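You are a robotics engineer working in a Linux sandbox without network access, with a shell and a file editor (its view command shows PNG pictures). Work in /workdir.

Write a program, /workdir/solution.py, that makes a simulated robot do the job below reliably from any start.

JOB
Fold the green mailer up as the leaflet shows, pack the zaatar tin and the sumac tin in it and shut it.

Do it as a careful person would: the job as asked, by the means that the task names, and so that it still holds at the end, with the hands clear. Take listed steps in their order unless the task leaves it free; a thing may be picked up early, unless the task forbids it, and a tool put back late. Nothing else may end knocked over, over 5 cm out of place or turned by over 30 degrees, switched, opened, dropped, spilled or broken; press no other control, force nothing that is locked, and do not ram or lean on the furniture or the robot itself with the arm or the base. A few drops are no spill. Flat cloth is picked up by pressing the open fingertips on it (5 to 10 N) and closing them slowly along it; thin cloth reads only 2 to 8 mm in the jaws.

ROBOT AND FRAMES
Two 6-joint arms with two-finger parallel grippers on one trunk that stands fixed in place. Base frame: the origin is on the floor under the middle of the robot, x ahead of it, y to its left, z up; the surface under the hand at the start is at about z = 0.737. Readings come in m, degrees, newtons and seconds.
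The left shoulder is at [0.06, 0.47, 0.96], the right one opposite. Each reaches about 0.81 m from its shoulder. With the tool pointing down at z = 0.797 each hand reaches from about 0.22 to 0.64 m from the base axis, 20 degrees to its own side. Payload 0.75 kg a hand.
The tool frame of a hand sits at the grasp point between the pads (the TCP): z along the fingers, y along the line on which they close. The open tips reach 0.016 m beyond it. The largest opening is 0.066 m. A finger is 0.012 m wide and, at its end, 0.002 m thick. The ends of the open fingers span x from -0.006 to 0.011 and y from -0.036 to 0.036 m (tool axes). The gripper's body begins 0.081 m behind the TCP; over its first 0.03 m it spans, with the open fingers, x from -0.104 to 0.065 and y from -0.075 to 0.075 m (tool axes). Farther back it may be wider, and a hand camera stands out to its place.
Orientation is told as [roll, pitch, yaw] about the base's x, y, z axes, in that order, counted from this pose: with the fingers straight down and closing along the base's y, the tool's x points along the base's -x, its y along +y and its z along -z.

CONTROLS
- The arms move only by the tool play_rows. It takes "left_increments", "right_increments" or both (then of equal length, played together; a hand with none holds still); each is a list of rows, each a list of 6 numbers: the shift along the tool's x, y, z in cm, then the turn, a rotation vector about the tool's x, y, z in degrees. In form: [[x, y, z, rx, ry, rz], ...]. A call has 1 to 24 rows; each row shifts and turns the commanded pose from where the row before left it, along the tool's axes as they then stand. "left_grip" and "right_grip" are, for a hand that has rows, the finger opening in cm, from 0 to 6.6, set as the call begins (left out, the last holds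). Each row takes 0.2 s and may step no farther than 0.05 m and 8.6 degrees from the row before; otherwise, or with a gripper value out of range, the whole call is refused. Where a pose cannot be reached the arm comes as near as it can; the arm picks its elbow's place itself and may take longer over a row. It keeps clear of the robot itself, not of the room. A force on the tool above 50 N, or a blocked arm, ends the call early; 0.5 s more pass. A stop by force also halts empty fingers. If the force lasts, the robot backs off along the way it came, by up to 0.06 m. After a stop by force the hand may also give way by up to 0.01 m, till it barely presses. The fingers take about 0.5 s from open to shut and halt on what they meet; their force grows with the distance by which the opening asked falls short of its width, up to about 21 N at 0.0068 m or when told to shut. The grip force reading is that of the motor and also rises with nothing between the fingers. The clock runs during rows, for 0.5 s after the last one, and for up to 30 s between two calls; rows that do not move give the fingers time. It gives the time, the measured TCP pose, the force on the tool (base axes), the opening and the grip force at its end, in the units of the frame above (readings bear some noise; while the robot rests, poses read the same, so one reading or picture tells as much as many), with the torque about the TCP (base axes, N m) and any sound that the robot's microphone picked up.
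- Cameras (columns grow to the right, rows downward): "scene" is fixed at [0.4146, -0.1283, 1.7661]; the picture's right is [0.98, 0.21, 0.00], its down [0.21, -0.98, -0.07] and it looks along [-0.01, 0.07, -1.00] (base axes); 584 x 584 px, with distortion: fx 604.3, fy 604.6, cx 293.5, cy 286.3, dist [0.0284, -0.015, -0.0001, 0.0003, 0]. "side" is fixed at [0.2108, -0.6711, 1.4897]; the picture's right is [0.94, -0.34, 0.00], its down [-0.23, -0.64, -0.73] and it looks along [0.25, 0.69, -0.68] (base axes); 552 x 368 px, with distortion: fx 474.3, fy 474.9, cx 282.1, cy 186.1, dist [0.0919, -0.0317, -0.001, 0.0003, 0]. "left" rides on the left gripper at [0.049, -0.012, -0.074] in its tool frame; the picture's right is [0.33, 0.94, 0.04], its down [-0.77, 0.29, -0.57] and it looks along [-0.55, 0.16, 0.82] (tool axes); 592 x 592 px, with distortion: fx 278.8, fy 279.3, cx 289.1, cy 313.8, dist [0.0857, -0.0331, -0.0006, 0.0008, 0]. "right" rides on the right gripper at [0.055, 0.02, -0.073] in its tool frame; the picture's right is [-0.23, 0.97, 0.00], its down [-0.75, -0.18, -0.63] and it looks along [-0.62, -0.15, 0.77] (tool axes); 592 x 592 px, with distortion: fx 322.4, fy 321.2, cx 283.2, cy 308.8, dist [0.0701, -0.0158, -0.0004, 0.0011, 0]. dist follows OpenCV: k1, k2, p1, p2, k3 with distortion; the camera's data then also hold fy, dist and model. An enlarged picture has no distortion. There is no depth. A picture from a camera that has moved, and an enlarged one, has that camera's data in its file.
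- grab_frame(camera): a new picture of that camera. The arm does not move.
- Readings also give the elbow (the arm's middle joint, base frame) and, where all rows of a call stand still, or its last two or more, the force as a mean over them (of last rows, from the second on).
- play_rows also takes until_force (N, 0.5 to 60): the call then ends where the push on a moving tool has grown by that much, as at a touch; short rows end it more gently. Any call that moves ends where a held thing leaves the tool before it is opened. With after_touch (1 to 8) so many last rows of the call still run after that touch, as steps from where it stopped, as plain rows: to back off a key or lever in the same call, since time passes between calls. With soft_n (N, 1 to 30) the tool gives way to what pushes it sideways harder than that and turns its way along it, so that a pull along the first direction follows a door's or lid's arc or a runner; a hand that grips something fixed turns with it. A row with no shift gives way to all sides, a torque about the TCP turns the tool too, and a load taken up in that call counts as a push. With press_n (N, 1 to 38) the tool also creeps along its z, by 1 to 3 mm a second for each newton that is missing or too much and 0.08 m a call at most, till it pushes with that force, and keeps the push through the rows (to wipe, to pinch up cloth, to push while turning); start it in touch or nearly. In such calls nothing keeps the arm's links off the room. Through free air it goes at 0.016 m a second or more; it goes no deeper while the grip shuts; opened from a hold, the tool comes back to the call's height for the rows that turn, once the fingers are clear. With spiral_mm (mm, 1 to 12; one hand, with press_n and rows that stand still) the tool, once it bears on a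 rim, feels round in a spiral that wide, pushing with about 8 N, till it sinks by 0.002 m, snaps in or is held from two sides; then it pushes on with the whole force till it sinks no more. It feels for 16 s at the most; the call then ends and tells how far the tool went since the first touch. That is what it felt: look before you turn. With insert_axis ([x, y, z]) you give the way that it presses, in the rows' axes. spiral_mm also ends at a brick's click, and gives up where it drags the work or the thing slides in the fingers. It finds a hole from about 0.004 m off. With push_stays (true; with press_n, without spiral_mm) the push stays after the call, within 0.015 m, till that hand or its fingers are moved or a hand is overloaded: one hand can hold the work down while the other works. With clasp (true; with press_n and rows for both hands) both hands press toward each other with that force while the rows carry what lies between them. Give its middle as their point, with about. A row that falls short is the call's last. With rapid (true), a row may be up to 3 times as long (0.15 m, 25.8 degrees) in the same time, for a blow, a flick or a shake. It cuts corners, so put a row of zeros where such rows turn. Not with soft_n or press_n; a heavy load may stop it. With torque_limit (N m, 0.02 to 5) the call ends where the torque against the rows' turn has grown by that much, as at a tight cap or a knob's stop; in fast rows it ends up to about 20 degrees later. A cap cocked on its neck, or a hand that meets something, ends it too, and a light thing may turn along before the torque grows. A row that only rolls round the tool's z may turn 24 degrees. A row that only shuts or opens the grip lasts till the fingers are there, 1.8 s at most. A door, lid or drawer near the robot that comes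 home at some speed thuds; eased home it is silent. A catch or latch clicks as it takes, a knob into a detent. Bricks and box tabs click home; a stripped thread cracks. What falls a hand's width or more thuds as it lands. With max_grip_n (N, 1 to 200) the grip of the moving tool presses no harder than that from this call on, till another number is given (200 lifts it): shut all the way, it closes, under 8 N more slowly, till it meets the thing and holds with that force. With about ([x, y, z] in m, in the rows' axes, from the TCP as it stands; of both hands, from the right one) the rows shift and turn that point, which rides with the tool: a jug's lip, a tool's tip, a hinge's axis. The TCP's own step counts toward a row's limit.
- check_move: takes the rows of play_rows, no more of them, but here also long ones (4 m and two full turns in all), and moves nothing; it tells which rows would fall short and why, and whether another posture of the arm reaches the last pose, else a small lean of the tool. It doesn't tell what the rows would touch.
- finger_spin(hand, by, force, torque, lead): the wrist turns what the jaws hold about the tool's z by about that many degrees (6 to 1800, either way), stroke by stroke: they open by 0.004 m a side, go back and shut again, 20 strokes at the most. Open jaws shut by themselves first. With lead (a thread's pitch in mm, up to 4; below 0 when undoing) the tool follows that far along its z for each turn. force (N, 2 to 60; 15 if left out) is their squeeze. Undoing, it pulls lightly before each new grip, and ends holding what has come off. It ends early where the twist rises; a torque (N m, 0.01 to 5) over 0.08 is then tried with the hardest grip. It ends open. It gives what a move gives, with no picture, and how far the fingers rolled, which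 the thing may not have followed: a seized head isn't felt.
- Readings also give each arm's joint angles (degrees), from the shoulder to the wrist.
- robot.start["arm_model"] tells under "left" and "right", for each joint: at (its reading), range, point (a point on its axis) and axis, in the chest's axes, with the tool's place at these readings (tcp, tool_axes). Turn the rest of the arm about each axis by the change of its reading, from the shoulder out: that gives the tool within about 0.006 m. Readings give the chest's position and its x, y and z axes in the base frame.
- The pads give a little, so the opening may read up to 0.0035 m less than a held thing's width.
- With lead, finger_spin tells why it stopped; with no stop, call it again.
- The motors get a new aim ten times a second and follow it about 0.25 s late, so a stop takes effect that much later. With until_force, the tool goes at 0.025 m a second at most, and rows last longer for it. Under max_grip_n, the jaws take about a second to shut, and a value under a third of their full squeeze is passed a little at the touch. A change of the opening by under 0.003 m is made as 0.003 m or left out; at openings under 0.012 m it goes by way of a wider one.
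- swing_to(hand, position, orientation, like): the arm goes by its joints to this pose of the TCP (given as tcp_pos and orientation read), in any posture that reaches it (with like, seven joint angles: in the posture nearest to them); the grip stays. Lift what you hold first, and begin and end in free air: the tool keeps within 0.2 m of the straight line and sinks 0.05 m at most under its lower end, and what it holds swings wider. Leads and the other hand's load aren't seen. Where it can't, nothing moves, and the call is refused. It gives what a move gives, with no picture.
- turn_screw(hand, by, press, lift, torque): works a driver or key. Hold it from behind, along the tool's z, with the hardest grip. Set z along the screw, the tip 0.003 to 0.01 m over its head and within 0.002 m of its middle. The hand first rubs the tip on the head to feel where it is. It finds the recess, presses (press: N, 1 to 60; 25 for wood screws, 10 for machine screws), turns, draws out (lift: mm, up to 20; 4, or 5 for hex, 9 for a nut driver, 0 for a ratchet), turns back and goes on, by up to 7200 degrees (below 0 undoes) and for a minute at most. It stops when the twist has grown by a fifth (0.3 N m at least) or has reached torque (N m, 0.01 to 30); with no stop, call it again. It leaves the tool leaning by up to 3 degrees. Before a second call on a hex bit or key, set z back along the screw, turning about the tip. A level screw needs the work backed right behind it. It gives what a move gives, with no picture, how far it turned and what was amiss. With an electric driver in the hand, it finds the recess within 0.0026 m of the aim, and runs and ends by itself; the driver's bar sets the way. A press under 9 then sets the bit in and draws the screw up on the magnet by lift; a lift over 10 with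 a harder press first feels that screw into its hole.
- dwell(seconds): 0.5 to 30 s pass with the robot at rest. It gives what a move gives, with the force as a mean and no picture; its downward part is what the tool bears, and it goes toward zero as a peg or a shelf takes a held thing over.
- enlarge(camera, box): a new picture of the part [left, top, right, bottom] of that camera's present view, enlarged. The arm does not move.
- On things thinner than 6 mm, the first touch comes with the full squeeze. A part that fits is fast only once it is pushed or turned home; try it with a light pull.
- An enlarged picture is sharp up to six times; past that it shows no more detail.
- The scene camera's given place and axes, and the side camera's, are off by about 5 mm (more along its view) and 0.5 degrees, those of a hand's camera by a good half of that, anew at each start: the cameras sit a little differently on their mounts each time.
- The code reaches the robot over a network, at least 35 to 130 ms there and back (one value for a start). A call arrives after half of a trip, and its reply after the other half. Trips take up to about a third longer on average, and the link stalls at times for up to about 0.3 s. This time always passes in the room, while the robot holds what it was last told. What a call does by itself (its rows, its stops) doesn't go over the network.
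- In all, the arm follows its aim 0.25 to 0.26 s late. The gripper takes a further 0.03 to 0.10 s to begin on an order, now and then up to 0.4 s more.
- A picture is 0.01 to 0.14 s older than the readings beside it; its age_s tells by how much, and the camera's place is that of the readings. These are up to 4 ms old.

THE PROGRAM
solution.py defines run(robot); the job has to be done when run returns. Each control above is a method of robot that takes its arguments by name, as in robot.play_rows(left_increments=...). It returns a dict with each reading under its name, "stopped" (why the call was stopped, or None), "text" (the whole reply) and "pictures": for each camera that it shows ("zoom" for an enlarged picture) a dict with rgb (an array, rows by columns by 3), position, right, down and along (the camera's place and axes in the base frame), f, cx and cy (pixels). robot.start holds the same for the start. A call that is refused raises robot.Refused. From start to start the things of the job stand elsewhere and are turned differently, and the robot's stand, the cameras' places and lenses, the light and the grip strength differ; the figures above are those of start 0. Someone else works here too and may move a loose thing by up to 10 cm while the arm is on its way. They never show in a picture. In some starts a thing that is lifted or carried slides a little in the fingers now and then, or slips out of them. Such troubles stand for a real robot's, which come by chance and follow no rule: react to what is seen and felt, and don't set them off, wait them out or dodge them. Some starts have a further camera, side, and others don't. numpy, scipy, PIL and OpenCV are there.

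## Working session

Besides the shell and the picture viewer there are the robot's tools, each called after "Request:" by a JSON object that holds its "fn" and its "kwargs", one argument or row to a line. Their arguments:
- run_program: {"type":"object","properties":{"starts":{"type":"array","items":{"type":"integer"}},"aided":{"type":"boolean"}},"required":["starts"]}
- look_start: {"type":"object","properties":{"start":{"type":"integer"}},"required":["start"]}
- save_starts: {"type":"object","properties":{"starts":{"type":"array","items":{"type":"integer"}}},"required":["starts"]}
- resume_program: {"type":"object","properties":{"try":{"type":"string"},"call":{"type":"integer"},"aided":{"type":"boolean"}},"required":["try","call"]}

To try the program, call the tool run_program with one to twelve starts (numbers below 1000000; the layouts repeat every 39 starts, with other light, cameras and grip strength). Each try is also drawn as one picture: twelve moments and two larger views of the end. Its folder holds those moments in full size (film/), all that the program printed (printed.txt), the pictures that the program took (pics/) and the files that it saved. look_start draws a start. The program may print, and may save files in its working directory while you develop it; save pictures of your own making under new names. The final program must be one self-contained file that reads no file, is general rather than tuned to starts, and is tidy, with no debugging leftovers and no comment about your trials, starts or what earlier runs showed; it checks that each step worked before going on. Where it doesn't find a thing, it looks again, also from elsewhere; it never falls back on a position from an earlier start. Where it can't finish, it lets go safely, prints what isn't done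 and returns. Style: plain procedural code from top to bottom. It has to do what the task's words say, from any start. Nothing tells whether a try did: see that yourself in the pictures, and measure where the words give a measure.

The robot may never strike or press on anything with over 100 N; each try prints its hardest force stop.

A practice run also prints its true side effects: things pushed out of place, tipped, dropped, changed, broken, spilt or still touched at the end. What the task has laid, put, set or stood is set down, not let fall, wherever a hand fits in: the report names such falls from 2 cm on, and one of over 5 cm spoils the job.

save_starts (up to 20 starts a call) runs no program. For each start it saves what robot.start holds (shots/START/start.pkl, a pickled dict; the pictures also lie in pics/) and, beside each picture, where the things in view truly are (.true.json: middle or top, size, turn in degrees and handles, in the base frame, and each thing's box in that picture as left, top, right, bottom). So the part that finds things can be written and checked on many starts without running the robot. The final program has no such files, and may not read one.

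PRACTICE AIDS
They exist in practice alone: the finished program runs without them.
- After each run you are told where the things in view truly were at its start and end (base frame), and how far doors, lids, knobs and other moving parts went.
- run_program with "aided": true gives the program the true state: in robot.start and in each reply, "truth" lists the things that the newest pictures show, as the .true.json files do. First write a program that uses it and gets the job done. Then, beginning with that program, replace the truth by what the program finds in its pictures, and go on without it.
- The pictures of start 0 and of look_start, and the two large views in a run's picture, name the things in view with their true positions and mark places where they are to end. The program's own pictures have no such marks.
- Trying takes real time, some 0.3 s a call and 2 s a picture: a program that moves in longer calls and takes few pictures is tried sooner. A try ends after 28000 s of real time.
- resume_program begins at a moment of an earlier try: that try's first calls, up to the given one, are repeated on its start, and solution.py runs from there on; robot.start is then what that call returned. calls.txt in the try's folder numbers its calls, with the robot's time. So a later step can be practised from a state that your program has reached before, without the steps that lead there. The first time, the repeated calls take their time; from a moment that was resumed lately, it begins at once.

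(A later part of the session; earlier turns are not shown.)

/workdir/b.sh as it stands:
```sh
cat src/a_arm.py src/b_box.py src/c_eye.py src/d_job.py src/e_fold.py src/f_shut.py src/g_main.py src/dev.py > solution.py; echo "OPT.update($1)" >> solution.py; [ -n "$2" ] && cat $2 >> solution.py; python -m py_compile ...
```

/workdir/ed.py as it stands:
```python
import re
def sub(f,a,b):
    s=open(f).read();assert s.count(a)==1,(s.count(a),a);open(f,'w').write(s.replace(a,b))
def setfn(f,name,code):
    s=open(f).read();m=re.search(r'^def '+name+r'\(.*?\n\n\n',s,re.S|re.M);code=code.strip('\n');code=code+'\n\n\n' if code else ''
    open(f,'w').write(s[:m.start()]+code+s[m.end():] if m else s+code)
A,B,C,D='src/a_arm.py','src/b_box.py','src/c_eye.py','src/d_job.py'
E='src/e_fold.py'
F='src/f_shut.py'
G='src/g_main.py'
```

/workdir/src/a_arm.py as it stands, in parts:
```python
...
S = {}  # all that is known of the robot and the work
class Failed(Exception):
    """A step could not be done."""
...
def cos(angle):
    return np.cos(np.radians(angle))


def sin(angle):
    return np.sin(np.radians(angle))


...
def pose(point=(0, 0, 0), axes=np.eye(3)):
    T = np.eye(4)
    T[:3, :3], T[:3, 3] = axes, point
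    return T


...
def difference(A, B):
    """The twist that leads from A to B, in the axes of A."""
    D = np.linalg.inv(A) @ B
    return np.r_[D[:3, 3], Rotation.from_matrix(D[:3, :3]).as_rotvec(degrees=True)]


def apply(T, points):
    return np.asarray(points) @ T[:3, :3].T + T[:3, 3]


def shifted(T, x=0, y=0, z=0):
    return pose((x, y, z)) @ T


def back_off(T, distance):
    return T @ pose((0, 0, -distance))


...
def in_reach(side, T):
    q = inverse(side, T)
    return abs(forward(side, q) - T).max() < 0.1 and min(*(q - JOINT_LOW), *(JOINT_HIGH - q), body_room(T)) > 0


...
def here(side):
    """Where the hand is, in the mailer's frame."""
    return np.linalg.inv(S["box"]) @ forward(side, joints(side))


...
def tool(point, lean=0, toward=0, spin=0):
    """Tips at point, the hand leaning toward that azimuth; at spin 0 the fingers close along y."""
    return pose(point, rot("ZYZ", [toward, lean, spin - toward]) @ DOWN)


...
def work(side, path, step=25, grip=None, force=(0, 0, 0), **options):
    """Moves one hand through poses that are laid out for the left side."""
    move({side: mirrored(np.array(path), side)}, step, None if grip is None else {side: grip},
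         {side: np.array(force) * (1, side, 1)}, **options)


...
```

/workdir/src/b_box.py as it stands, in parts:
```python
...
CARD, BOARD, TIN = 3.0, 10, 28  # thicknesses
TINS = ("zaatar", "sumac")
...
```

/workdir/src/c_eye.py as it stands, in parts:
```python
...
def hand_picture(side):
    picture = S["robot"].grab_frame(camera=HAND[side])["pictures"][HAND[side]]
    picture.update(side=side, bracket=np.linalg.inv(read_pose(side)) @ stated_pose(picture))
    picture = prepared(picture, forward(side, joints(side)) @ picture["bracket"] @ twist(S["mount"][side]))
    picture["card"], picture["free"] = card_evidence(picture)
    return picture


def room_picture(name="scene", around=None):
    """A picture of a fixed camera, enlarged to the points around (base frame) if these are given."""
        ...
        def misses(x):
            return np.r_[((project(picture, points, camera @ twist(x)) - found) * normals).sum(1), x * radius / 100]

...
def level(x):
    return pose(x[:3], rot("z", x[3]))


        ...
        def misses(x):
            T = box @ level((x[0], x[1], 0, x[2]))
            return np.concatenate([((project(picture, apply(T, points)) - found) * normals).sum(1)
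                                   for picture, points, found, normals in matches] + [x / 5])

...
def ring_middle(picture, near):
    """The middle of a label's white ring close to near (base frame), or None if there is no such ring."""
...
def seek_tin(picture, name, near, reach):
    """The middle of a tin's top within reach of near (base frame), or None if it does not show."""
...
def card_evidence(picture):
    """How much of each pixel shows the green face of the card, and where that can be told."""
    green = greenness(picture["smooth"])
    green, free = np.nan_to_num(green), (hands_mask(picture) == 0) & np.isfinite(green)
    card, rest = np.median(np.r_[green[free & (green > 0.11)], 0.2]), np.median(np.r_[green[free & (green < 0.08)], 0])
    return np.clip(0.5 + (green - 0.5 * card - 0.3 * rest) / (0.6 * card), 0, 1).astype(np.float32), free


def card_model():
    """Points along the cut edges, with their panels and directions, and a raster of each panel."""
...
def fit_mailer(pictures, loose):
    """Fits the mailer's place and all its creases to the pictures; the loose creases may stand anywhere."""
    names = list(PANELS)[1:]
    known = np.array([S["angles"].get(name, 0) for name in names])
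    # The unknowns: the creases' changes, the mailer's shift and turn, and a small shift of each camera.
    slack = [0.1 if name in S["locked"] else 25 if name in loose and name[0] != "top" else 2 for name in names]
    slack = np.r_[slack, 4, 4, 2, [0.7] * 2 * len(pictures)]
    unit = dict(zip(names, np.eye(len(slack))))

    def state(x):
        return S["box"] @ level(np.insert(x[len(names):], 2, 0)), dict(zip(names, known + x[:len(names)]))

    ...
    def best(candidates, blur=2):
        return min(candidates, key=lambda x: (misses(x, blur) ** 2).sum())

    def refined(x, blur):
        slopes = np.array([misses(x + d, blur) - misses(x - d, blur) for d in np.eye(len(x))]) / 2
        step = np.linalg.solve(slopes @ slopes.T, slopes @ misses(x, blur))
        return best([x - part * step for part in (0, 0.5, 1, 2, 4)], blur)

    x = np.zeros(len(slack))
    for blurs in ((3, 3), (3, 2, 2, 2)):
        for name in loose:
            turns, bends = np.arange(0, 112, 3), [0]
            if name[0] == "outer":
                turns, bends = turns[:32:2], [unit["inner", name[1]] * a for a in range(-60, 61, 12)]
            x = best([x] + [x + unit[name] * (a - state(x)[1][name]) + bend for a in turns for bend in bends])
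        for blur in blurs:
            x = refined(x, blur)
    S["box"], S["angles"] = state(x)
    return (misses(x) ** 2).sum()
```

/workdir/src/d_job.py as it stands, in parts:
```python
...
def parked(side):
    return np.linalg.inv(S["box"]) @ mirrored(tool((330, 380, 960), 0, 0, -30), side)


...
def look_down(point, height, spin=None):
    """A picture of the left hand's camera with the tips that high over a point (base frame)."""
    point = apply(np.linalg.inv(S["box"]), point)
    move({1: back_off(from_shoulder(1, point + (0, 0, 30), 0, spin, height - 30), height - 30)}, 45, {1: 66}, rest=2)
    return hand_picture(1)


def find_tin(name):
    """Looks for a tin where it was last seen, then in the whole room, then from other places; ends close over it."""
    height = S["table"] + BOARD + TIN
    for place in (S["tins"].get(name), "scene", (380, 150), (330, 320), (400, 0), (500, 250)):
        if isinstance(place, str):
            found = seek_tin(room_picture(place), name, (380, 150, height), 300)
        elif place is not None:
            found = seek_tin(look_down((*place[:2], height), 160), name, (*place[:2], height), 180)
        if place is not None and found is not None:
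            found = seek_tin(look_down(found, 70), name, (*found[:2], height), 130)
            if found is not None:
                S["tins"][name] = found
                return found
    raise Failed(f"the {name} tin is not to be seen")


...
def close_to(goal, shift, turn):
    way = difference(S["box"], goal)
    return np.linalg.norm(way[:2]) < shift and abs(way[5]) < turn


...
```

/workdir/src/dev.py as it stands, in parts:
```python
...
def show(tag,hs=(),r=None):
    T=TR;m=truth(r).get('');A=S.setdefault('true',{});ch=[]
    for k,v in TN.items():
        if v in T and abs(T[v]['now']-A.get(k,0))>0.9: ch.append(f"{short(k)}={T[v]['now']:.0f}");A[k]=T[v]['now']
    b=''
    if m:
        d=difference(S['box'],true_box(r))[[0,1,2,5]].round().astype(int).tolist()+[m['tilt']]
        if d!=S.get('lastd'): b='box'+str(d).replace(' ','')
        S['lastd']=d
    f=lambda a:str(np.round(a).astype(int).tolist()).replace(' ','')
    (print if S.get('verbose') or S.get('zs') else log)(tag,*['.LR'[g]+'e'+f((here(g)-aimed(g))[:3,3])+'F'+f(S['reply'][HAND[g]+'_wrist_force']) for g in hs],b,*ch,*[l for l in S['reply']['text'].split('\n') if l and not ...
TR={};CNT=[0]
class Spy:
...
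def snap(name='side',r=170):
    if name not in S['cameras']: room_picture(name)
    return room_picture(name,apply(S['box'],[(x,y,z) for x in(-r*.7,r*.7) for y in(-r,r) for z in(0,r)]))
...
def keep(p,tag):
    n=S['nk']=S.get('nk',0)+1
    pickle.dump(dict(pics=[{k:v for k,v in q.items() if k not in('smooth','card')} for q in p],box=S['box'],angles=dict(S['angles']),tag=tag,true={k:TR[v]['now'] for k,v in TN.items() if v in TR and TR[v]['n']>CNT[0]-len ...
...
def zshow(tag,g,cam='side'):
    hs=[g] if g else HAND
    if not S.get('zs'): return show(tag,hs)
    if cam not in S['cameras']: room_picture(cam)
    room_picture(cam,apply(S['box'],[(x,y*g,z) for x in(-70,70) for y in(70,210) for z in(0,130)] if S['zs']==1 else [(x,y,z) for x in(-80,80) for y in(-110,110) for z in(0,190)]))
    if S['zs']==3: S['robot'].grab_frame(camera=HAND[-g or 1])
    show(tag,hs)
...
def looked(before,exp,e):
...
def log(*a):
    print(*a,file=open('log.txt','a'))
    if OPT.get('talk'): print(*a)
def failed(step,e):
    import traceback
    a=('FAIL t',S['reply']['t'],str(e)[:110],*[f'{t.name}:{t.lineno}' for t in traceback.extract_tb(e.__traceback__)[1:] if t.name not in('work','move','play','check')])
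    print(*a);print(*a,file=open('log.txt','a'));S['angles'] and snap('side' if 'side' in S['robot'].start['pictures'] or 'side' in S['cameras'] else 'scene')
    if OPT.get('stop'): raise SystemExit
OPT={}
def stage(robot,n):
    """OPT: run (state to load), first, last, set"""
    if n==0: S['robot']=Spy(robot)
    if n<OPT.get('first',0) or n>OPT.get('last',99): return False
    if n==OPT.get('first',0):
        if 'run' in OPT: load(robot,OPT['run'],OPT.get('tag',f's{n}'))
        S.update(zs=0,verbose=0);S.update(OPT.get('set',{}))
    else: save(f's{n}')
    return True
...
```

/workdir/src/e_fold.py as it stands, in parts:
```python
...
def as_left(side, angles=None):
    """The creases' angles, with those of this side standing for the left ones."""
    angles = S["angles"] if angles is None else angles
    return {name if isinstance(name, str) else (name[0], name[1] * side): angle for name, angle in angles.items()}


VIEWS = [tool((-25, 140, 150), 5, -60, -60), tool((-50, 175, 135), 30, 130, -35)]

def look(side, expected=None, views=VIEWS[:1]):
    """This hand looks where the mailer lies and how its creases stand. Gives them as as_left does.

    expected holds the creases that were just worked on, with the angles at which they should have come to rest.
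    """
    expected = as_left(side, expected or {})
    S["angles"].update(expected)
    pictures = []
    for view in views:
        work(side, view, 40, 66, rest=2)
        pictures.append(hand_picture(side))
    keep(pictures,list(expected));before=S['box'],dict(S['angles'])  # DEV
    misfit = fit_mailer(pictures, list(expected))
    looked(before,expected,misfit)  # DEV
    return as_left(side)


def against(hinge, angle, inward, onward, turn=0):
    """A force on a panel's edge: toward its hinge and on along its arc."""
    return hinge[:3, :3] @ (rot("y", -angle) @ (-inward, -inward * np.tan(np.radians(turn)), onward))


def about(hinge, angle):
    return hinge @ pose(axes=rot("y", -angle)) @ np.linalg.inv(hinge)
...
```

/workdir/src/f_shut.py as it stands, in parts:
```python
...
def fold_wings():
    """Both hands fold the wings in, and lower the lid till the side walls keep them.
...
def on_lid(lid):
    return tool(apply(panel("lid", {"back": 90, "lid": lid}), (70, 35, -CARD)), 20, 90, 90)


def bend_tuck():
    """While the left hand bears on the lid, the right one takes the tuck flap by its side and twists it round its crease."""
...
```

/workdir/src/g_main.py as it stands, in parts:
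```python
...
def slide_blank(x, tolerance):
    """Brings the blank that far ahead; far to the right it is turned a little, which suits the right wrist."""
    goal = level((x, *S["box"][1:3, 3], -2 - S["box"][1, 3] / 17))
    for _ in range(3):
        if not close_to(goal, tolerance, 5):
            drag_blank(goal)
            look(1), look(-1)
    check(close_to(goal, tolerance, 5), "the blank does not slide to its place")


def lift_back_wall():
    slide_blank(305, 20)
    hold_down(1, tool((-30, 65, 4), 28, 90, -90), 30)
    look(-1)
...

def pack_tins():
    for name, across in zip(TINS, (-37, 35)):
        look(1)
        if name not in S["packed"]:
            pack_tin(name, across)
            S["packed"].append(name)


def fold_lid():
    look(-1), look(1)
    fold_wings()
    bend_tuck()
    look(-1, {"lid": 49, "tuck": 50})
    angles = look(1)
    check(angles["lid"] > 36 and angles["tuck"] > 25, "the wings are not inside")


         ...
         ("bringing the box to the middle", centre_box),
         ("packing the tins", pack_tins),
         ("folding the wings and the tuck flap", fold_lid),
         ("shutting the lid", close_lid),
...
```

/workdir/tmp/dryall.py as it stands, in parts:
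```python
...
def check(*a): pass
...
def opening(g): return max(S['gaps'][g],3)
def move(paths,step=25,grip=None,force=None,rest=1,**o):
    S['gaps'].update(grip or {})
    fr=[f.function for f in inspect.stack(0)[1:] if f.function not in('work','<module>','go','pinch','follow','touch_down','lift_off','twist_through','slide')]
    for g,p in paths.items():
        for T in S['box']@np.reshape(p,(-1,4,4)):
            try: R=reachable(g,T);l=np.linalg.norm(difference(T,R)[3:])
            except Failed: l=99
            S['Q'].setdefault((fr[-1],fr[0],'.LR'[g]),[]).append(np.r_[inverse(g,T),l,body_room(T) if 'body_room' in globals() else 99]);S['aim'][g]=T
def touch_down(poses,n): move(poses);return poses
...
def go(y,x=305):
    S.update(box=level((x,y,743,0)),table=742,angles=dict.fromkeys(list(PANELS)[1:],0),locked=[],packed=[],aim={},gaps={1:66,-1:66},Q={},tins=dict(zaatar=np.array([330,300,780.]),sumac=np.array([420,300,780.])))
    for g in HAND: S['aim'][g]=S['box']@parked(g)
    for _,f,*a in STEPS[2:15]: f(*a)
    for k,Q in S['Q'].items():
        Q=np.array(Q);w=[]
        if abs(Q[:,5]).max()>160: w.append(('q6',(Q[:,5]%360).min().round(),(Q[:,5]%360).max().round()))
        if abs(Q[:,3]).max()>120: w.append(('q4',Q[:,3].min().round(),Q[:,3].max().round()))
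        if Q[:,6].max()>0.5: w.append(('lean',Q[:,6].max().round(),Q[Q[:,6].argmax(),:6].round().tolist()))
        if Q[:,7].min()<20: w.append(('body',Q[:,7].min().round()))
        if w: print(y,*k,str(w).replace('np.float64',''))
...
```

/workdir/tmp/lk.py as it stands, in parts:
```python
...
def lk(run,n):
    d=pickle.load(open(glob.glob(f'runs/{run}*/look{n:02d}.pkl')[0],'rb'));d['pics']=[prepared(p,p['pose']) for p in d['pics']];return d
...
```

```bash
cd /workdir && cat > tmp/e.py <<'EOF'
from ed import *
V='src/dev.py'
sub(V,"(print if S.get('verbose') or S.get('zs') else log)(tag,","log(tag,")
sub(V,"""    if not S.get('zs'): return show(tag,hs)
""","""    if not S.get('zs'): return show(tag,hs)
    if not S.get('side',1): cam='scene'
""")
sub(V,"    if n==0: S['robot']=Spy(robot)","    if n==0: S['robot']=Spy(robot);S['side']='side' in robot.start.get('pictures',{})")
sub(V,"snap('side' if 'side' in S['robot'].start['pictures'] or 'side' in S['cameras'] else 'scene')","snap('side' if S.get('side',1) else 'scene')")
sub(V,"    if OPT.get('stop'): raise SystemExit","    S['fails']=S.get('fails',0)+1\n    if OPT.get('stop') and S['fails']>=OPT['stop']: raise SystemExit")
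sub(V,"S.update(zs=0,verbose=0)","S.update(zs=0,verbose=0,fails=0,fine=None)")
setfn(D,'find_tin','''
def in_mailer(point):
    return bool(S["locked"]) and (abs(apply(np.linalg.inv(S["box"]), point)[:2]) < (59, 90)).all()


def tin_top(x, y):
    """The top of a tin that stands at this place: on the board, in the mailer or on the table."""
    point = np.array([x, y, S["table"] + TIN])
    if "board" not in S or (abs(apply(np.linalg.inv(S["board"]), point)[:2]) < S["board home"][1]).all():
        return point + (0, 0, BOARD)
    return point + (0, 0, CARD * in_mailer(point))


def find_tin(name):
    """Looks for a tin where it was last seen, then in the whole room, then from other places; ends close over it."""
    for place in (S["tins"].get(name), "scene", (380, 170), (330, 320), (500, 250), (280, 60)):
        if isinstance(place, str):
            move({1: parked(1)}, 45)
            found = seek_tin(room_picture(place), name, tin_top(380, 150), 300)
        elif place is not None:
            found = seek_tin(look_down(tin_top(*place[:2]), 160), name, tin_top(*place[:2]), 180)
        if place is not None and found is not None:
            if not in_mailer(found):
                found = seek_tin(look_down(found, 70), name, tin_top(*found[:2]), 130)
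            if found is not None:
                S["tins"][name] = found
                return found
    raise Failed(f"the {name} tin is not to be seen")
''')
setfn(F,'pack_tin','''
def grasping(top, turn=0):
    """The left hand round a tin whose top is there (mailer's frame)."""
    return level((*top, turn)) @ tool((2, 0, -17), 15, 180, 180)


def take_tin(name):
    """Grips a tin where its neighbour and the trunk leave room. Gives the hand's pose."""
    top, other = (apply(np.linalg.inv(S["box"]), S["tins"][which]) for which in (name, TINS[name == TINS[0]]))

    def ease(turn):
        T = grasping(top, turn)
        fingers = apply(T, [(x, y, -12) for x in (-10, 10) for y in (-40, 40)])
        room = min(np.linalg.norm((fingers - other)[:, :2], axis=1).min() - 29, 20)
        return room - abs(turn - 60) / 20 - 100 * (not all(in_reach(1, S["box"] @ shifted(T, z=z)) for z in (0, 70)))

    turn = max(range(0, 281, 10), key=ease)
    work(1, [shifted(grasping(top, turn), z=z) for z in (70, 45)], 35, 66, rest=2)
    seen = ring_middle(hand_picture(1), S["tins"][name])
    log('tin', name, turn, None if seen is None else seen - S["tins"][name])  # DEV
    check(seen is not None and np.linalg.norm(seen - S["tins"][name]) < 8, f"the {name} tin has been moved")
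    pick = grasping(apply(np.linalg.inv(S["box"]), seen), turn)
    work(1, [shifted(pick, z=28), pick], 6)
    show('at', [1])  # DEV
    work(1, pick, grip=0, rest=4)
    show(('grip', opening(1)), [1])  # DEV
    check(opening(1) > 42, f"the fingers missed the {name} tin")
    return pick


def set_tin_down(place):
    work(1, shifted(place, z=8), 6, rest=0)
    down = touch_down({1: shifted(place, z=2)}, 8)[1]
    show(('down', opening(1)), [1])  # DEV
    check(opening(1) > 42, "the tin slipped out of the fingers")
    work(1, down, grip=min(66, opening(1) + 9), rest=3)
    work(1, [back_off(down, 25), back_off(down, 110)], 12, rest=0)


def pack_tin(name):
    """Takes a tin from where it stands, carries it low and sets it down in the mailer's free half."""
    other = S["tins"][TINS[name == TINS[0]]]
    taken = apply(np.linalg.inv(S["box"]), other)[1] if in_mailer(other) else 33
    top = np.array([6, np.clip(taken - np.copysign(70, taken), -48, 48), CARD / 2 + TIN])
    pick, place = take_tin(name), grasping(top)
    beside = shifted(place, -25, 150 - top[1])
    try:
        work(1, [shifted(pick, z=40), shifted(beside, z=45)], 20, rest=0)
        check(opening(1) > 42, "the tin slipped out of the fingers")
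        work(1, [shifted(beside, 0, -10, 74), shifted(place, -20, 40 - top[1], 74), shifted(place, -4, 0, 30)], 20)
    except Failed:
        if opening(1) > 42:
            work(1, [shifted(here(1), z=30), shifted(pick, z=75), shifted(pick, z=30)], 20)
            set_tin_down(pick)
        raise
    show(('over', opening(1)), [1])  # DEV
    set_tin_down(place)
    S["tins"][name] = apply(S["box"], top)
''')
setfn(G,'pack_tins','''
def pack(name):
    look(1)
    if not in_mailer(find_tin(name)):
        pack_tin(name)
''')
sub(G,'''         ("packing the tins", pack_tins),
''','''         ("packing the zaatar tin", pack, "zaatar"),
         ("packing the sumac tin", pack, "sumac"),
''')
sub(A,' packed=[],','')
sub(G,'''    look(-1), look(1)
    fold_wings()
    bend_tuck()''','''    look(-1)
    if look(1)["lid"] < 36:
        fold_wings()
    else:
        work(1, [shifted(on_lid(52), 20, 80, 60), shifted(on_lid(52), 10, 0, 30)], 35, 0, rest=0)
        work(1, on_lid(52), 8, force=(0, 0, -2))
    bend_tuck()''')
sub(C,'''    x = np.zeros(len(slack))
    for blurs''','''    x = np.zeros(len(slack))
    strides = np.eye(len(x))[len(names):len(names) + 3] * [[1], [1], [0.4]]
    for stride in (32,) * 5 + (16,) * 3:
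        x = best([x, *(x + stride * strides), *(x - stride * strides)], 4)
    for blurs''')
EOF
PYTHONPATH=. python tmp/e.py; cat tmp/lk.py | head -30; cat tmp/t8.py | head -30
```

```text
exec(open('src/dry.py').read())
import glob
def lk(run,n):
    d=pickle.load(open(glob.glob(f'runs/{run}*/look{n:02d}.pkl')[0],'rb'));d['pics']=[prepared(p,p['pose']) for p in d['pics']];return d
def over(p,box,ang,lines=1):
    im=np.ascontiguousarray(p['rgb'][...,::-1])
    if lines:
        for n in PANELS: cv2.polylines(im,[(project(p,apply(box,corners(n,ang)))*16).clip(-5e4,5e4).round().astype('i')],1,(0,0,255),1,cv2.LINE_AA,4)
    return im
exec(open('tmp/lk.py').read())
import time
S['model']=card_model();ims=[];prev={}
for n in range(1,26):
    d=lk('060_start8',n);here=lambda g:d['hands'][g];opening=lambda g:d['gaps'][g]
    p=d['pics'][0];S['box']=d['box'];p['side']=min(HAND,key=lambda g:np.linalg.norm((S['box']@here(g)-p['pose'])[:3,3]));gr,fr=card_evidence(p)
    loose=[k for k,v in d['angles'].items() if abs(v-prev.get(k,0))>6];S['angles']=dict(prev);S['box']=d['box']@level((3,-3,0,1));t=time.time()
    e=fit_mailer([p],loose);prev=d['angles']
    print(n,d['tag'],difference(d['box'],S['box'])[[0,1,5]],*[f'{short(k)}={v:.0f}/{prev.get(k,0):.0f}' for k,v in S['angles'].items() if abs(v-prev.get(k,0))>2 or k in loose],round(time.time()-t),round(e))
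    if n in(8,13,19,22): ims+=[over(p,S['box'],S['angles']),cv2.cvtColor((cv2.GaussianBlur((drawn(p,S['box'],S['angles'])-gr)*fr,(0,0),1.5).clip(-1,1)*127+128).astype('u1'),8)]
mont(ims[::2]+ims[1::2],'tmp/m.png',4,400)
```

```bash
cd /workdir && cat > tmp/t10.py <<'EOF'
exec(open('tmp/lk.py').read())
import time
S['model']=card_model();S['locked']=[];rng=np.random.default_rng(int(sys.argv[1]))
for run,n in eval(sys.argv[2]):
    d=lk(run,n);here=lambda g:d['hands'][g];opening=lambda g:d['gaps'][g]
    for p in d['pics']: p['card'],p['free']=card_evidence(p)
    S['angles']=dict(d['angles']);S['box']=d['box'];t=time.time();e0=fit_mailer(d['pics'],[]);B=S['box'];o=[]
    for k in range(2):
        a=rng.uniform(0,360);S['angles']=dict(d['angles']);S['box']=B@level((90*cos(a),90*sin(a),0,rng.uniform(-20,20)));e=fit_mailer(d['pics'],[]);o+=[difference(B,S['box'])[[0,1,5]].round(),round(e)]
    print(run,n,difference(d['box'],B)[[0,1,5]].round(),round(e0),*o,round((time.time()-t)/3,1))
EOF
ls runs/06[2-9]*/look*.pkl runs/07[0-2]*/look*.pkl | sed 's/runs.//;s/_start8.look/:/;s/.pkl//' | tr '\n' ' '; export OMP_NUM_THREADS=1; python tmp/t10.py 1 "[('074_start33',n) for n in (1,4,5,7)]" & python tmp/t10.py 2 "[('074_start33',n) for n in (10,14,18)]"; wait
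```

```text
062:22 062:23 062:24 062:25 062:26 062:27 062:28 062:29 062:30 062:31 063:32 063:33 063:34 064:35 064:36 065:35 065:36 065:37 065:38 066:37 066:38 067:35 067:36 067:37 067:38 069:35 069:36 069:37 069:38 070:35 070:36 070:37 070:38 070:39 070:40 071:40 072:40 074_start33 10 [2. 1. 0.] 1316 [-1.  2. -0.] 15383 [ 2. -3.  0.] 27441 0.4
074_start33 14 [-3.  3.  0.] 443 [-3. -2.  0.] 8714 [ 2.  3. -1.] 10009 0.4
074_start33 18 [0. 0. 0.] 50 [-1.  2. -0.] 13249 [-102.  -27.  -25.] 20860 0.4
074_start33 1 [ 1.  2. -0.] 3743 [-4.  1.  0.] 11803 [ 1.  2. -0.] 17772 0.4
074_start33 4 [-7. -2. -0.] 5987 [-1.  3. -1.] 18490 [ 0. -3. -0.] 18905 0.4
074_start33 5 [ 0. -0. -1.] 159 [-3.  0.  0.] 14853 [ 1. -2.  0.] 15233 0.4
074_start33 7 [-1.  0. -0.] 97 [-3.  2.  0.] 17192 [-2.  3.  0.] 16130 0.4
```

```bash
cd /workdir && sed -i "s/^    for p in d\['pics'\]: p/    S['box']=d['box']\n    for p in d['pics']: p/; s/round(),round(e)\]$/round(),round(e),{short(k):round(v-d['angles'].get(k,0)) for k,v in S['angles'].items() if abs(v-d['angles'].get(k,0))>6}]/" tmp/t10.py; export OMP_NUM_THREADS=1; python tmp/t10.py 1 "[('074_start33',n) for n in (1,5,14,18)]"
```

```text
074_start33 1 [ 0.  1. -0.] 208 [-3.  1.  0.] 7709 {} [ 1.  2. -0.] 12213 {} 0.4
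074_start33 5 [ 0. -0. -1.] 140 [-2.  2.  0.] 12812 {} [ 2. -3. -0.] 16106 {} 0.4
074_start33 14 [-3.  2.  0.] 402 [-96. -32. -26.] 16210 {'back': 16, 'lid': -12, 'bearR': 25} [-0. -3.  0.] 15077 {} 0.5
074_start33 18 [-0.  0.  0.] 49 [-2.  2. -0.] 14532 {} [-1.  3. -0.] 15422 {} 0.5
```

```bash
cd /workdir && cat > tmp/e.py <<'EOF'
from ed import *
sub(C,'''    S["box"], S["angles"] = state(x)
    return (misses(x) ** 2).sum()
''','''    return *state(x), (misses(x) ** 2).sum() / len(pictures)
''')
sub(C,'''"""Fits the mailer's place and all its creases to the pictures; the loose creases may stand anywhere."""''',
'''"""The mailer's place and creases that fit the pictures, and the misfit; the loose creases may stand anywhere."""''')
setfn(E,'look','''
def look(side, expected=None, views=VIEWS[:1]):
    """This hand looks where the mailer lies and how its creases stand. Gives them as as_left does.

    expected holds the creases that were just worked on, with the angles at which they should have come to rest.
    """
    expected, before = as_left(side, expected or {}), S["box"]
    S["angles"].update(expected)
    for places in (views, VIEWS[::-1], VIEWS):
        pictures = []
        for place in places:
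            work(side, place, 40, 66, rest=2)
            pictures.append(hand_picture(side))
        keep(pictures,list(expected));bef=S['box'],dict(S['angles'])  # DEV
        box, angles, misfit = fit_mailer(pictures, list(expected))
        settled, S["box"] = close_to(box, 25, 10) and misfit < 2500, box
        S["angles"],angles0=angles,S["angles"];looked(bef,expected,misfit);S["angles"]=angles0  # DEV
        if settled:
            S["angles"] = angles
            check(S["force"][-side][2] > -10 or close_to(before, 25, 10), "the mailer has been moved")
            return as_left(side)
    raise Failed("the mailer does not look as it should")
''')
EOF
PYTHONPATH=. python tmp/e.py; sed -i 's/STEPS\[2:15\]/STEPS[2:16]/; s/^def find_tin.*/&\ndef hand_picture(g): pass\ndef ring_middle(p,n): return n/' tmp/dryall.py; python tmp/dryall.py -35;  sed -i '1s/^/import os;os.environ.update(OMP_NUM_THREADS="1");cv2.setNumThreads(1)\n/' src/dev.py; sh b.sh "stop=3,set=dict(zs=2)"
```

```text
-35 lift_back_wall hold_down L [('body', (12.0))]
-35 lift_back_wall lift_back_wall L [('body', (12.0))]
-35 fold_ears sweep_ear L [('body', (18.0))]
-35 fold_lid bend_tuck R [('q4', (123.0), (141.0))]
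```

Request:
{"fn": "run_program", "kwargs": {
  "starts": [24,33,2,17,0,5,13,19,22,27],
  "aided": true
}}

```text
start 24: the program ran to its end; ended at 42 s after 60 calls; force stops 0; side effects: none; picture: runs/076_start24/film.png
truly, at the start (base frame, m): green mailer middle [0.341, -0.036, 0.748], turned -39.0 degrees; zaatar tin middle [0.26, 0.318, 0.771], turned -7.0 degrees; green mailer inside top [0.343, -0.033, 0.75], turned -39.0 degrees; sumac tin middle [0.225, 0.217, 0.771], turned 160.0 degrees; spray bottle middle [0.479, 0.541, 0.881], turned 80.0 degrees; green mailer front wall middle [0.287, -0.104, 0.748], turned to 0.0 degrees (shut 90.0, open 0.0); green mailer left front ear middle [0.197, -0.03, 0.748], turned to -0.0 degrees (shut 90.0, open 0.0); green mailer left outer wall middle [0.246, 0.039, 0.748], turned to -0.0 degrees (shut 90.0, open 0.0); narrow beech board middle [0.243, 0.253, 0.752], turned -25.0 degrees; green mailer left wall top middle [0.222, 0.059, 0.748], turned to 0.0 degrees (shut 90.0, open 0.0); green mailer left lid wing middle [0.369, 0.162, 0.748], turned to 0.0 degrees (shut 90.0, open 0.0); green mailer back wall middle [0.395, 0.031, 0.748], turned to -0.0 degrees (shut 90.0, open 0.0); green mailer right front ear middle [0.378, -0.175, 0.748], turned to -0.0 degrees (shut 90.0, open 0.0); green mailer tuck flap middle [0.499, 0.161, 0.748], turned to -0.0 degrees (shut 90.0, open 0.0); green mailer left inner wall middle [0.199, 0.078, 0.748], turned to 0.0 degrees (shut 90.0, open 0.0); green mailer right outer wall middle [0.435, -0.112, 0.748], turned to -0.0 degrees (shut 90.0, open 0.0)
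truly, at the end (base frame, m): green mailer middle [0.341, -0.036, 0.748], turned -39.0 degrees; zaatar tin middle [0.26, 0.318, 0.771], turned -7.0 degrees; green mailer inside top [0.343, -0.033, 0.75], turned -39.0 degrees; sumac tin middle [0.225, 0.217, 0.771], turned 160.0 degrees; narrow beech board middle [0.243, 0.253, 0.752], turned -25.0 degrees; green mailer left lid wing middle [0.369, 0.162, 0.748], turned to 0.0 degrees (shut 90.0, open 0.0); green mailer left back ear middle [0.304, 0.103, 0.748], turned to 0.0 degrees (shut 90.0, open 0.0); green mailer left inner wall middle [0.199, 0.078, 0.748], turned to 0.0 degrees (shut 90.0, open 0.0); green mailer left wall top middle [0.222, 0.059, 0.748], turned to 0.0 degrees (shut 90.0, open 0.0); green mailer right front ear middle [0.378, -0.175, 0.748], turned to -0.0 degrees (shut 90.0, open 0.0); green mailer left outer wall middle [0.246, 0.039, 0.748], turned to -0.0 degrees (shut 90.0, open 0.0); green mailer lid middle [0.448, 0.097, 0.748], turned to -0.0 degrees (shut 90.0, open 0.0); green mailer tuck flap middle [0.499, 0.161, 0.748], turned to -0.0 degrees (shut 90.0, open 0.0); green mailer back wall middle [0.395, 0.031, 0.748], turned to -0.0 degrees (shut 90.0, open 0.0); green mailer right inner wall middle [0.483, -0.15, 0.748], turned to 0.0 degrees (shut 90.0, open 0.0); green mailer front wall middle [0.287, -0.104, 0.748], turned to 0.0 degrees (shut 90.0, open 0.0)
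truly, parts that move: green mailer front wall turns from 90 (shut) to 0 (open) degrees: 0 at the start, 0 to 0 on the way, 0 at the end; green mailer left front ear turns from 90 (shut) to 0 (open) degrees: -0 at the start, -0 to -0 on the way, -0 at the end; green mailer left outer wall turns from 90 (shut) to 0 (open) degrees: -0 at the start, -0 to -0 on the way, -0 at the end; green mailer left wall top turns from 90 (shut) to 0 (open) degrees: 0 at the start, 0 to 0 on the way, 0 at the end; green mailer left lid wing turns from 90 (shut) to 0 (open) degrees: 0 at the start, 0 to 0 on the way, 0 at the end; green mailer back wall turns from 90 (shut) to 0 (open) degrees: -0 at the start, -0 to -0 on the way, -0 at the end; green mailer right front ear turns from 90 (shut) to 0 (open) degrees: -0 at the start, -0 to -0 on the way, -0 at the end; green mailer tuck flap turns from 90 (shut) to 0 (open) degrees: -0 at the start, -0 to -0 on the way, -0 at the end
FAIL t 14.0 the left arm does not reach make_room:915 clear_board:869 from_shoulder:767
FAIL t 28.0 the left arm does not reach make_room:915 clear_board:869 from_shoulder:767
FAIL t 42.1 the left arm does not reach make_room:915 clear_board:869 from_shoulder:767

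start 33: the program ran to its end; ended at 529 s after 465 calls; force stops 1, the hardest at 50 N; side effects: mill handle tipped; tin board was pushed out of place; mill handle was pushed out of place; picture: runs/076_start33/film.png
truly, at the start (base frame, m): green mailer middle [0.305, -0.34, 0.747], turned -100.0 degrees; zaatar tin middle [0.368, 0.038, 0.771], turned 174.0 degrees; green mailer inside top [0.309, -0.341, 0.748], turned -100.0 degrees; sumac tin middle [0.367, -0.05, 0.771], turned -137.0 degrees; narrow beech board middle [0.377, -0.019, 0.751], turned 164.0 degrees; green mailer left inner wall middle [0.337, -0.161, 0.747], turned to 0.0 degrees (shut 90.0, open 0.0); green mailer left wall top middle [0.332, -0.191, 0.747], turned to 0.0 degrees (shut 90.0, open 0.0); green mailer left front ear middle [0.241, -0.211, 0.747], turned to -0.0 degrees (shut 90.0, open 0.0); green mailer left outer wall middle [0.326, -0.221, 0.747], turned to -0.0 degrees (shut 90.0, open 0.0); green mailer right outer wall middle [0.284, -0.459, 0.747], turned to -0.0 degrees (shut 90.0, open 0.0); green mailer right wall top middle [0.278, -0.49, 0.747], turned to 0.0 degrees (shut 90.0, open 0.0); green mailer right back ear middle [0.368, -0.469, 0.747], turned to 0.0 degrees (shut 90.0, open 0.0); green mailer right inner wall middle [0.273, -0.519, 0.747], turned to 0.0 degrees (shut 90.0, open 0.0); green mailer right front ear middle [0.201, -0.439, 0.747], turned to -0.0 degrees (shut 90.0, open 0.0); green mailer left back ear middle [0.409, -0.241, 0.747], turned to 0.0 degrees (shut 90.0, open 0.0); green mailer back wall middle [0.39, -0.355, 0.747], turned to -0.0 degrees (shut 90.0, open 0.0)
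truly, at the end (base frame, m): green mailer middle [0.409, -0.109, 0.747], turned -90.0 degrees; zaatar tin middle [0.358, 0.325, 0.771], turned 177.0 degrees; green mailer inside top [0.413, -0.109, 0.748], turned -90.0 degrees; sumac tin middle [0.36, 0.241, 0.771], turned -134.0 degrees; green mailer right front ear middle [0.345, -0.221, 0.776], turned to 33.7 degrees (shut 90.0, open 0.0); green mailer right outer wall middle [0.41, -0.23, 0.747], turned to 0.9 degrees (shut 90.0, open 0.0); green mailer front wall middle [0.332, -0.11, 0.768], turned to 49.4 degrees (shut 90.0, open 0.0); green mailer right wall top middle [0.41, -0.261, 0.748], turned to -0.1 degrees (shut 90.0, open 0.0); green mailer right inner wall middle [0.41, -0.291, 0.748], turned to 0.1 degrees (shut 90.0, open 0.0); green mailer right back ear middle [0.493, -0.225, 0.757], turned to 0.6 degrees (shut 90.0, open 0.0); green mailer back wall middle [0.494, -0.109, 0.757], turned to 21.0 degrees (shut 90.0, open 0.0); green mailer left front ear middle [0.333, 0.006, 0.767], turned to 0.0 degrees (shut 90.0, open 0.0); green mailer left wall top middle [0.408, 0.043, 0.748], turned to -0.2 degrees (shut 90.0, open 0.0); green mailer left outer wall middle [0.409, 0.012, 0.747], turned to 0.8 degrees (shut 90.0, open 0.0); green mailer left inner wall middle [0.408, 0.073, 0.748], turned to 0.2 degrees (shut 90.0, open 0.0); green mailer left back ear middle [0.492, 0.007, 0.756], turned to -0.1 degrees (shut 90.0, open 0.0)
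truly, parts that move: green mailer left inner wall turns from 90 (shut) to 0 (open) degrees: 0 at the start, 0 to 0.7 on the way, 0.2 at the end; green mailer left wall top turns from 90 (shut) to 0 (open) degrees: 0 at the start, -0.2 to 0.4 on the way, -0.2 at the end; green mailer left front ear turns from 90 (shut) to 0 (open) degrees: -0 at the start, -0 to -0 on the way, 0 at the end; green mailer left outer wall turns from 90 (shut) to 0 (open) degrees: -0 at the start, -1.3 to 0.9 on the way, 0.8 at the end; green mailer right outer wall turns from 90 (shut) to 0 (open) degrees: -0 at the start, -0.1 to 1.4 on the way, 0.9 at the end; green mailer right wall top turns from 90 (shut) to 0 (open) degrees: 0 at the start, -0.1 to 1 on the way, -0.1 at the end; green mailer right back ear turns from 90 (shut) to 0 (open) degrees: 0 at the start, -1.4 to 0.6 on the way, 0.6 at the end; green mailer right inner wall turns from 90 (shut) to 0 (open) degrees: 0 at the start, 0 to 0.2 on the way, 0.1 at the end
FAIL t 428.1 stopped in row 4 (left hand): the force on the tool passed its limit at 50 N (the readings are from after the  fold_ears:1441 sweep_ear:1082
FAIL t 500.7 the back ear does not stay folded fold_ears:1443
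FAIL t 529.3 the fingers missed the card fold_ears:1435 keep_front:1430 hold_front:1093 pinch:1052

start 2: the program ran to its end; ended at 1061 s after 876 calls; force stops 0; side effects: tin board was pushed out of place; parcel front is still touched; parcel left roll is still touched; parcel left inner is still touched; picture: runs/076_start2/film.png
truly, at the start (base frame, m): green mailer middle [0.238, -0.083, 0.74], turned -77.0 degrees; zaatar tin middle [0.281, 0.164, 0.762], turned 154.0 degrees; green mailer inside top [0.242, -0.082, 0.741], turned -77.0 degrees; sumac tin middle [0.377, 0.149, 0.762], turned 38.0 degrees; narrow beech board middle [0.324, 0.178, 0.744], turned -97.0 degrees; green mailer left back ear middle [0.295, 0.05, 0.74], turned to 0.0 degrees (shut 90.0, open 0.0); green mailer left lid wing middle [0.384, 0.056, 0.74], turned to 0.0 degrees (shut 90.0, open 0.0); green mailer left inner wall middle [0.197, 0.095, 0.74], turned to 0.0 degrees (shut 90.0, open 0.0); green mailer right back ear middle [0.347, -0.176, 0.74], turned to 0.0 degrees (shut 90.0, open 0.0); green mailer left wall top middle [0.204, 0.065, 0.74], turned to 0.0 degrees (shut 90.0, open 0.0); green mailer back wall middle [0.323, -0.063, 0.74], turned to -0.0 degrees (shut 90.0, open 0.0); green mailer left outer wall middle [0.211, 0.035, 0.74], turned to -0.0 degrees (shut 90.0, open 0.0); green mailer right outer wall middle [0.265, -0.2, 0.74], turned to -0.0 degrees (shut 90.0, open 0.0); green mailer right lid wing middle [0.43, -0.143, 0.74], turned to 0.0 degrees (shut 90.0, open 0.0); green mailer right wall top middle [0.272, -0.231, 0.74], turned to 0.0 degrees (shut 90.0, open 0.0); green mailer lid middle [0.405, -0.044, 0.74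], turned to -0.0 degrees (shut 90.0, open 0.0)
truly, at the end (base frame, m): green mailer middle [0.394, -0.029, 0.74], turned -89.0 degrees; zaatar tin middle [0.286, 0.259, 0.762], turned 162.0 degrees; green mailer inside top [0.398, -0.029, 0.741], turned -89.0 degrees; sumac tin middle [0.383, 0.258, 0.762], turned 46.0 degrees; green mailer left inner wall middle [0.393, 0.037, 0.802], turned to 86.9 degrees (shut 90.0, open 0.0); green mailer left wall top middle [0.393, 0.064, 0.799], turned to 2.5 degrees (shut 90.0, open 0.0); green mailer left front ear middle [0.359, 0.061, 0.767], turned to 90.0 degrees (shut 90.0, open 0.0); green mailer left outer wall middle [0.393, 0.064, 0.768], turned to 90.4 degrees (shut 90.0, open 0.0); green mailer front wall middle [0.334, -0.03, 0.767], turned to 87.9 degrees (shut 90.0, open 0.0); green mailer right wall top middle [0.395, -0.119, 0.796], turned to 80.6 degrees (shut 90.0, open 0.0); green mailer right inner wall middle [0.395, -0.115, 0.769], turned to 98.5 degrees (shut 90.0, open 0.0); green mailer left back ear middle [0.427, 0.062, 0.767], turned to 90.0 degrees (shut 90.0, open 0.0); green mailer right outer wall middle [0.395, -0.122, 0.768], turned to 89.5 degrees (shut 90.0, open 0.0); green mailer left lid wing middle [0.454, 0.074, 0.854], turned to -0.4 degrees (shut 90.0, open 0.0); green mailer right back ear middle [0.429, -0.118, 0.767], turned to 89.5 degrees (shut 90.0, open 0.0); green mailer lid middle [0.456, -0.028, 0.852], turned to -0.2 degrees (shut 90.0, open 0.0)
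truly, parts that move: green mailer left back ear turns from 90 (shut) to 0 (open) degrees: 0 at the start, -1.4 to 168.4 on the way, 90 at the end; green mailer left lid wing turns from 90 (shut) to 0 (open) degrees: 0 at the start, -0.4 to 0.1 on the way, -0.4 at the end; green mailer left inner wall turns from 90 (shut) to 0 (open) degrees: 0 at the start, 0 to 86.9 on the way, 86.9 at the end; green mailer right back ear turns from 90 (shut) to 0 (open) degrees: 0 at the start, -1.3 to 168.4 on the way, 89.5 at the end; green mailer left wall top turns from 90 (shut) to 0 (open) degrees: 0 at the start, -2.6 to 89 on the way, 2.5 at the end; green mailer back wall turns from 90 (shut) to 0 (open) degrees: -0 at the start, -0.1 to 91.1 on the way, 88.9 at the end; green mailer left outer wall turns from 90 (shut) to 0 (open) degrees: -0 at the start, -0.7 to 90.5 on the way, 90.4 at the end; green mailer right outer wall turns from 90 (shut) to 0 (open) degrees: -0 at the start, -0.1 to 90.5 on the way, 89.5 at the end
FAIL t 774.2 the card does not come off the table lift_side_wall:1450 lift_panel:1376
FAIL t 880.7 the card does not come off the table lift_side_wall:1450 lift_panel:1376
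FAIL t 1060.9 the inner wall does not go down lock_side_wall:1468 roll_in:1148

start 17: the program ran to its end; ended at 532 s after 494 calls; force stops 0; side effects: parcel is still touched; picture: runs/076_start17/film.png
truly, at the start (base frame, m): green mailer middle [0.304, 0.02, 0.733], turned -49.0 degrees; zaatar tin middle [0.228, 0.294, 0.755], turned -81.0 degrees; green mailer inside top [0.307, 0.023, 0.734], turned -49.0 degrees; sumac tin middle [0.294, 0.312, 0.755], turned 126.0 degrees; green mailer front wall middle [0.239, -0.036, 0.733], turned to 0.0 degrees (shut 90.0, open 0.0); green mailer back wall middle [0.37, 0.077, 0.733], turned to -0.0 degrees (shut 90.0, open 0.0); green mailer right outer wall middle [0.384, -0.071, 0.733], turned to -0.0 degrees (shut 90.0, open 0.0); lunch carrier frame middle [0.454, 0.588, 0.826], turned -172.0 degrees; green mailer right front ear middle [0.316, -0.123, 0.733], turned to -0.0 degrees (shut 90.0, open 0.0); green mailer left outer wall middle [0.225, 0.112, 0.733], turned to -0.0 degrees (shut 90.0, open 0.0); green mailer left front ear middle [0.164, 0.052, 0.733], turned to -0.0 degrees (shut 90.0, open 0.0); green mailer right wall top middle [0.404, -0.094, 0.733], turned to 0.0 degrees (shut 90.0, open 0.0); green mailer right back ear middle [0.445, -0.011, 0.733], turned to 0.0 degrees (shut 90.0, open 0.0); narrow beech board middle [0.27, 0.296, 0.736], turned -80.0 degrees; green mailer left wall top middle [0.205, 0.135, 0.733], turned to 0.0 degrees (shut 90.0, open 0.0); green mailer left back ear middle [0.293, 0.164, 0.733], turned to 0.0 degrees (shut 90.0, open 0.0)
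truly, at the end (base frame, m): green mailer middle [0.386, 0.015, 0.733], turned -78.0 degrees; zaatar tin middle [0.228, 0.294, 0.755], turned -81.0 degrees; green mailer inside top [0.39, 0.016, 0.734], turned -78.0 degrees; sumac tin middle [0.294, 0.312, 0.755], turned 126.0 degrees; green mailer right front ear middle [0.334, -0.11, 0.757], turned to 33.8 degrees (shut 90.0, open 0.0); green mailer front wall middle [0.304, -0.002, 0.745], turned to 25.2 degrees (shut 90.0, open 0.0); green mailer left outer wall middle [0.361, 0.134, 0.733], turned to 0.2 degrees (shut 90.0, open 0.0); green mailer left front ear middle [0.281, 0.112, 0.745], turned to 1.1 degrees (shut 90.0, open 0.0); green mailer left wall top middle [0.354, 0.164, 0.733], turned to -0.1 degrees (shut 90.0, open 0.0); green mailer back wall middle [0.459, 0.031, 0.756], turned to 56.0 degrees (shut 90.0, open 0.0); green mailer right outer wall middle [0.411, -0.103, 0.733], turned to 0.0 degrees (shut 90.0, open 0.0); green mailer left back ear middle [0.434, 0.144, 0.755], turned to 0.0 degrees (shut 90.0, open 0.0); green mailer right wall top middle [0.418, -0.133, 0.733], turned to -0.0 degrees (shut 90.0, open 0.0); green mailer left inner wall middle [0.348, 0.194, 0.733], turned to 0.1 degrees (shut 90.0, open 0.0); green mailer right inner wall middle [0.424, -0.163, 0.733], turned to 0.0 degrees (shut 90.0, open 0.0); green mailer right back ear middle [0.482, -0.083, 0.755], turned to -0.0 degrees (shut 90.0, open 0.0)
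truly, parts that move: green mailer front wall turns from 90 (shut) to 0 (open) degrees: 0 at the start, 0 to 54.8 on the way, 25.2 at the end; green mailer back wall turns from 90 (shut) to 0 (open) degrees: -0 at the start, -0 to 80.9 on the way, 56 at the end; green mailer right outer wall turns from 90 (shut) to 0 (open) degrees: -0 at the start, -0 to 0.2 on the way, 0 at the end; green mailer right front ear turns from 90 (shut) to 0 (open) degrees: -0 at the start, -0 to 63.5 on the way, 33.8 at the end; green mailer left outer wall turns from 90 (shut) to 0 (open) degrees: -0 at the start, -0.4 to 1 on the way, 0.2 at the end; green mailer left front ear turns from 90 (shut) to 0 (open) degrees: -0 at the start, -0 to 1.2 on the way, 1.1 at the end; green mailer right wall top turns from 90 (shut) to 0 (open) degrees: 0 at the start, -0.1 to 0 on the way, -0 at the end; green mailer right back ear turns from 90 (shut) to 0 (open) degrees: 0 at the start, 0 to 0 on the way, -0 at the end
FAIL t 386.9 the fingers missed the card raise_front_wall:1420 pinch:1052
FAIL t 473.1 the fingers missed the card raise_front_wall:1420 pinch:1052
FAIL t 531.8 the fingers missed the card raise_front_wall:1420 pinch:1052

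start 0: the program ran to its end; ended at 719 s after 643 calls; force stops 1, the hardest at 56 N; side effects: tin board was pushed out of place; parcel right inner is still touched; parcel left front ear is still touched; parcel left back ear is still touched; picture: runs/076_start0/film.png
truly, at the start (base frame, m): green mailer middle [0.394, -0.146, 0.738], turned -92.0 degrees; zaatar tin middle [0.451, 0.133, 0.761], turned -29.0 degrees; green mailer inside top [0.398, -0.146, 0.74], turned -92.0 degrees; sumac tin middle [0.351, 0.147, 0.761], turned 118.0 degrees; narrow beech board middle [0.412, 0.132, 0.741], turned -78.0 degrees; green mailer left inner wall middle [0.401, 0.036, 0.738], turned to 0.0 degrees (shut 90.0, open 0.0); green mailer left wall top middle [0.4, 0.006, 0.738], turned to 0.0 degrees (shut 90.0, open 0.0); green mailer left outer wall middle [0.398, -0.025, 0.738], turned to -0.0 degrees (shut 90.0, open 0.0); green mailer left front ear middle [0.313, -0.027, 0.738], turned to -0.0 degrees (shut 90.0, open 0.0); green mailer left back ear middle [0.483, -0.034, 0.738], turned to 0.0 degrees (shut 90.0, open 0.0); green mailer right outer wall middle [0.389, -0.267, 0.738], turned to -0.0 degrees (shut 90.0, open 0.0); green mailer right front ear middle [0.304, -0.259, 0.738], turned to -0.0 degrees (shut 90.0, open 0.0); green mailer right wall top middle [0.388, -0.298, 0.738], turned to 0.0 degrees (shut 90.0, open 0.0); green mailer front wall middle [0.308, -0.143, 0.738], turned to 0.0 degrees (shut 90.0, open 0.0); green mailer right inner wall middle [0.387, -0.328, 0.738], turned to 0.0 degrees (shut 90.0, open 0.0); green mailer right back ear middle [0.475, -0.265, 0.738], turned to 0.0 degrees (shut 90.0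, open 0.0)
truly, at the end (base frame, m): green mailer middle [0.407, -0.005, 0.738], turned -78.0 degrees; zaatar tin middle [0.449, 0.29, 0.761], turned -28.0 degrees; green mailer inside top [0.411, -0.005, 0.74], turned -78.0 degrees; sumac tin middle [0.348, 0.304, 0.761], turned 119.0 degrees; green mailer right inner wall middle [0.422, -0.078, 0.789], turned to 45.6 degrees (shut 90.0, open 0.0); green mailer right wall top middle [0.428, -0.107, 0.793], turned to 71.3 degrees (shut 90.0, open 0.0); green mailer right front ear middle [0.393, -0.101, 0.765], turned to 88.4 degrees (shut 90.0, open 0.0); green mailer left back ear middle [0.422, 0.086, 0.764], turned to 96.5 degrees (shut 90.0, open 0.0); green mailer left front ear middle [0.356, 0.072, 0.765], turned to 97.7 degrees (shut 90.0, open 0.0); green mailer right outer wall middle [0.428, -0.103, 0.765], turned to 76.3 degrees (shut 90.0, open 0.0); green mailer right back ear middle [0.458, -0.087, 0.764], turned to 88.6 degrees (shut 90.0, open 0.0); green mailer left outer wall middle [0.382, 0.113, 0.738], turned to 0.1 degrees (shut 90.0, open 0.0); green mailer left lid wing middle [0.444, 0.107, 0.852], turned to 0.0 degrees (shut 90.0, open 0.0); green mailer right lid wing middle [0.486, -0.093, 0.852], turned to 0.1 degrees (shut 90.0, open 0.0); green mailer left wall top middle [0.376, 0.143, 0.738], turned to -0.2 degrees (shut 90.0, open 0.0); green mailer front wall middle [0.349, -0.018, 0.765], turned to 88.8 degrees (shut 90.0, open 0.0)
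truly, parts that move: green mailer left inner wall turns from 90 (shut) to 0 (open) degrees: 0 at the start, 0 to 0.6 on the way, 0.1 at the end; green mailer left wall top turns from 90 (shut) to 0 (open) degrees: 0 at the start, -0.2 to 0.2 on the way, -0.2 at the end; green mailer left outer wall turns from 90 (shut) to 0 (open) degrees: -0 at the start, -1 to 0.8 on the way, 0.1 at the end; green mailer left front ear turns from 90 (shut) to 0 (open) degrees: -0 at the start, -0 to 172 on the way, 97.7 at the end; green mailer left back ear turns from 90 (shut) to 0 (open) degrees: 0 at the start, -1.4 to 158.5 on the way, 96.5 at the end; green mailer right outer wall turns from 90 (shut) to 0 (open) degrees: -0 at the start, -0 to 91.7 on the way, 76.3 at the end; green mailer right front ear turns from 90 (shut) to 0 (open) degrees: -0 at the start, -0 to 172 on the way, 88.4 at the end; green mailer right wall top turns from 90 (shut) to 0 (open) degrees: 0 at the start, -0.1 to 85.8 on the way, 71.3 at the end
FAIL t 342.6 the fingers missed the card raise_front_wall:1420 pinch:1052
FAIL t 401.3 the fingers missed the card raise_front_wall:1420 pinch:1052
FAIL t 718.5 stopped in row 2 (right hand): the force on the tool passed its limit at 56 N (the readings are from after the lock_side_wall:1466 iron_top:1191

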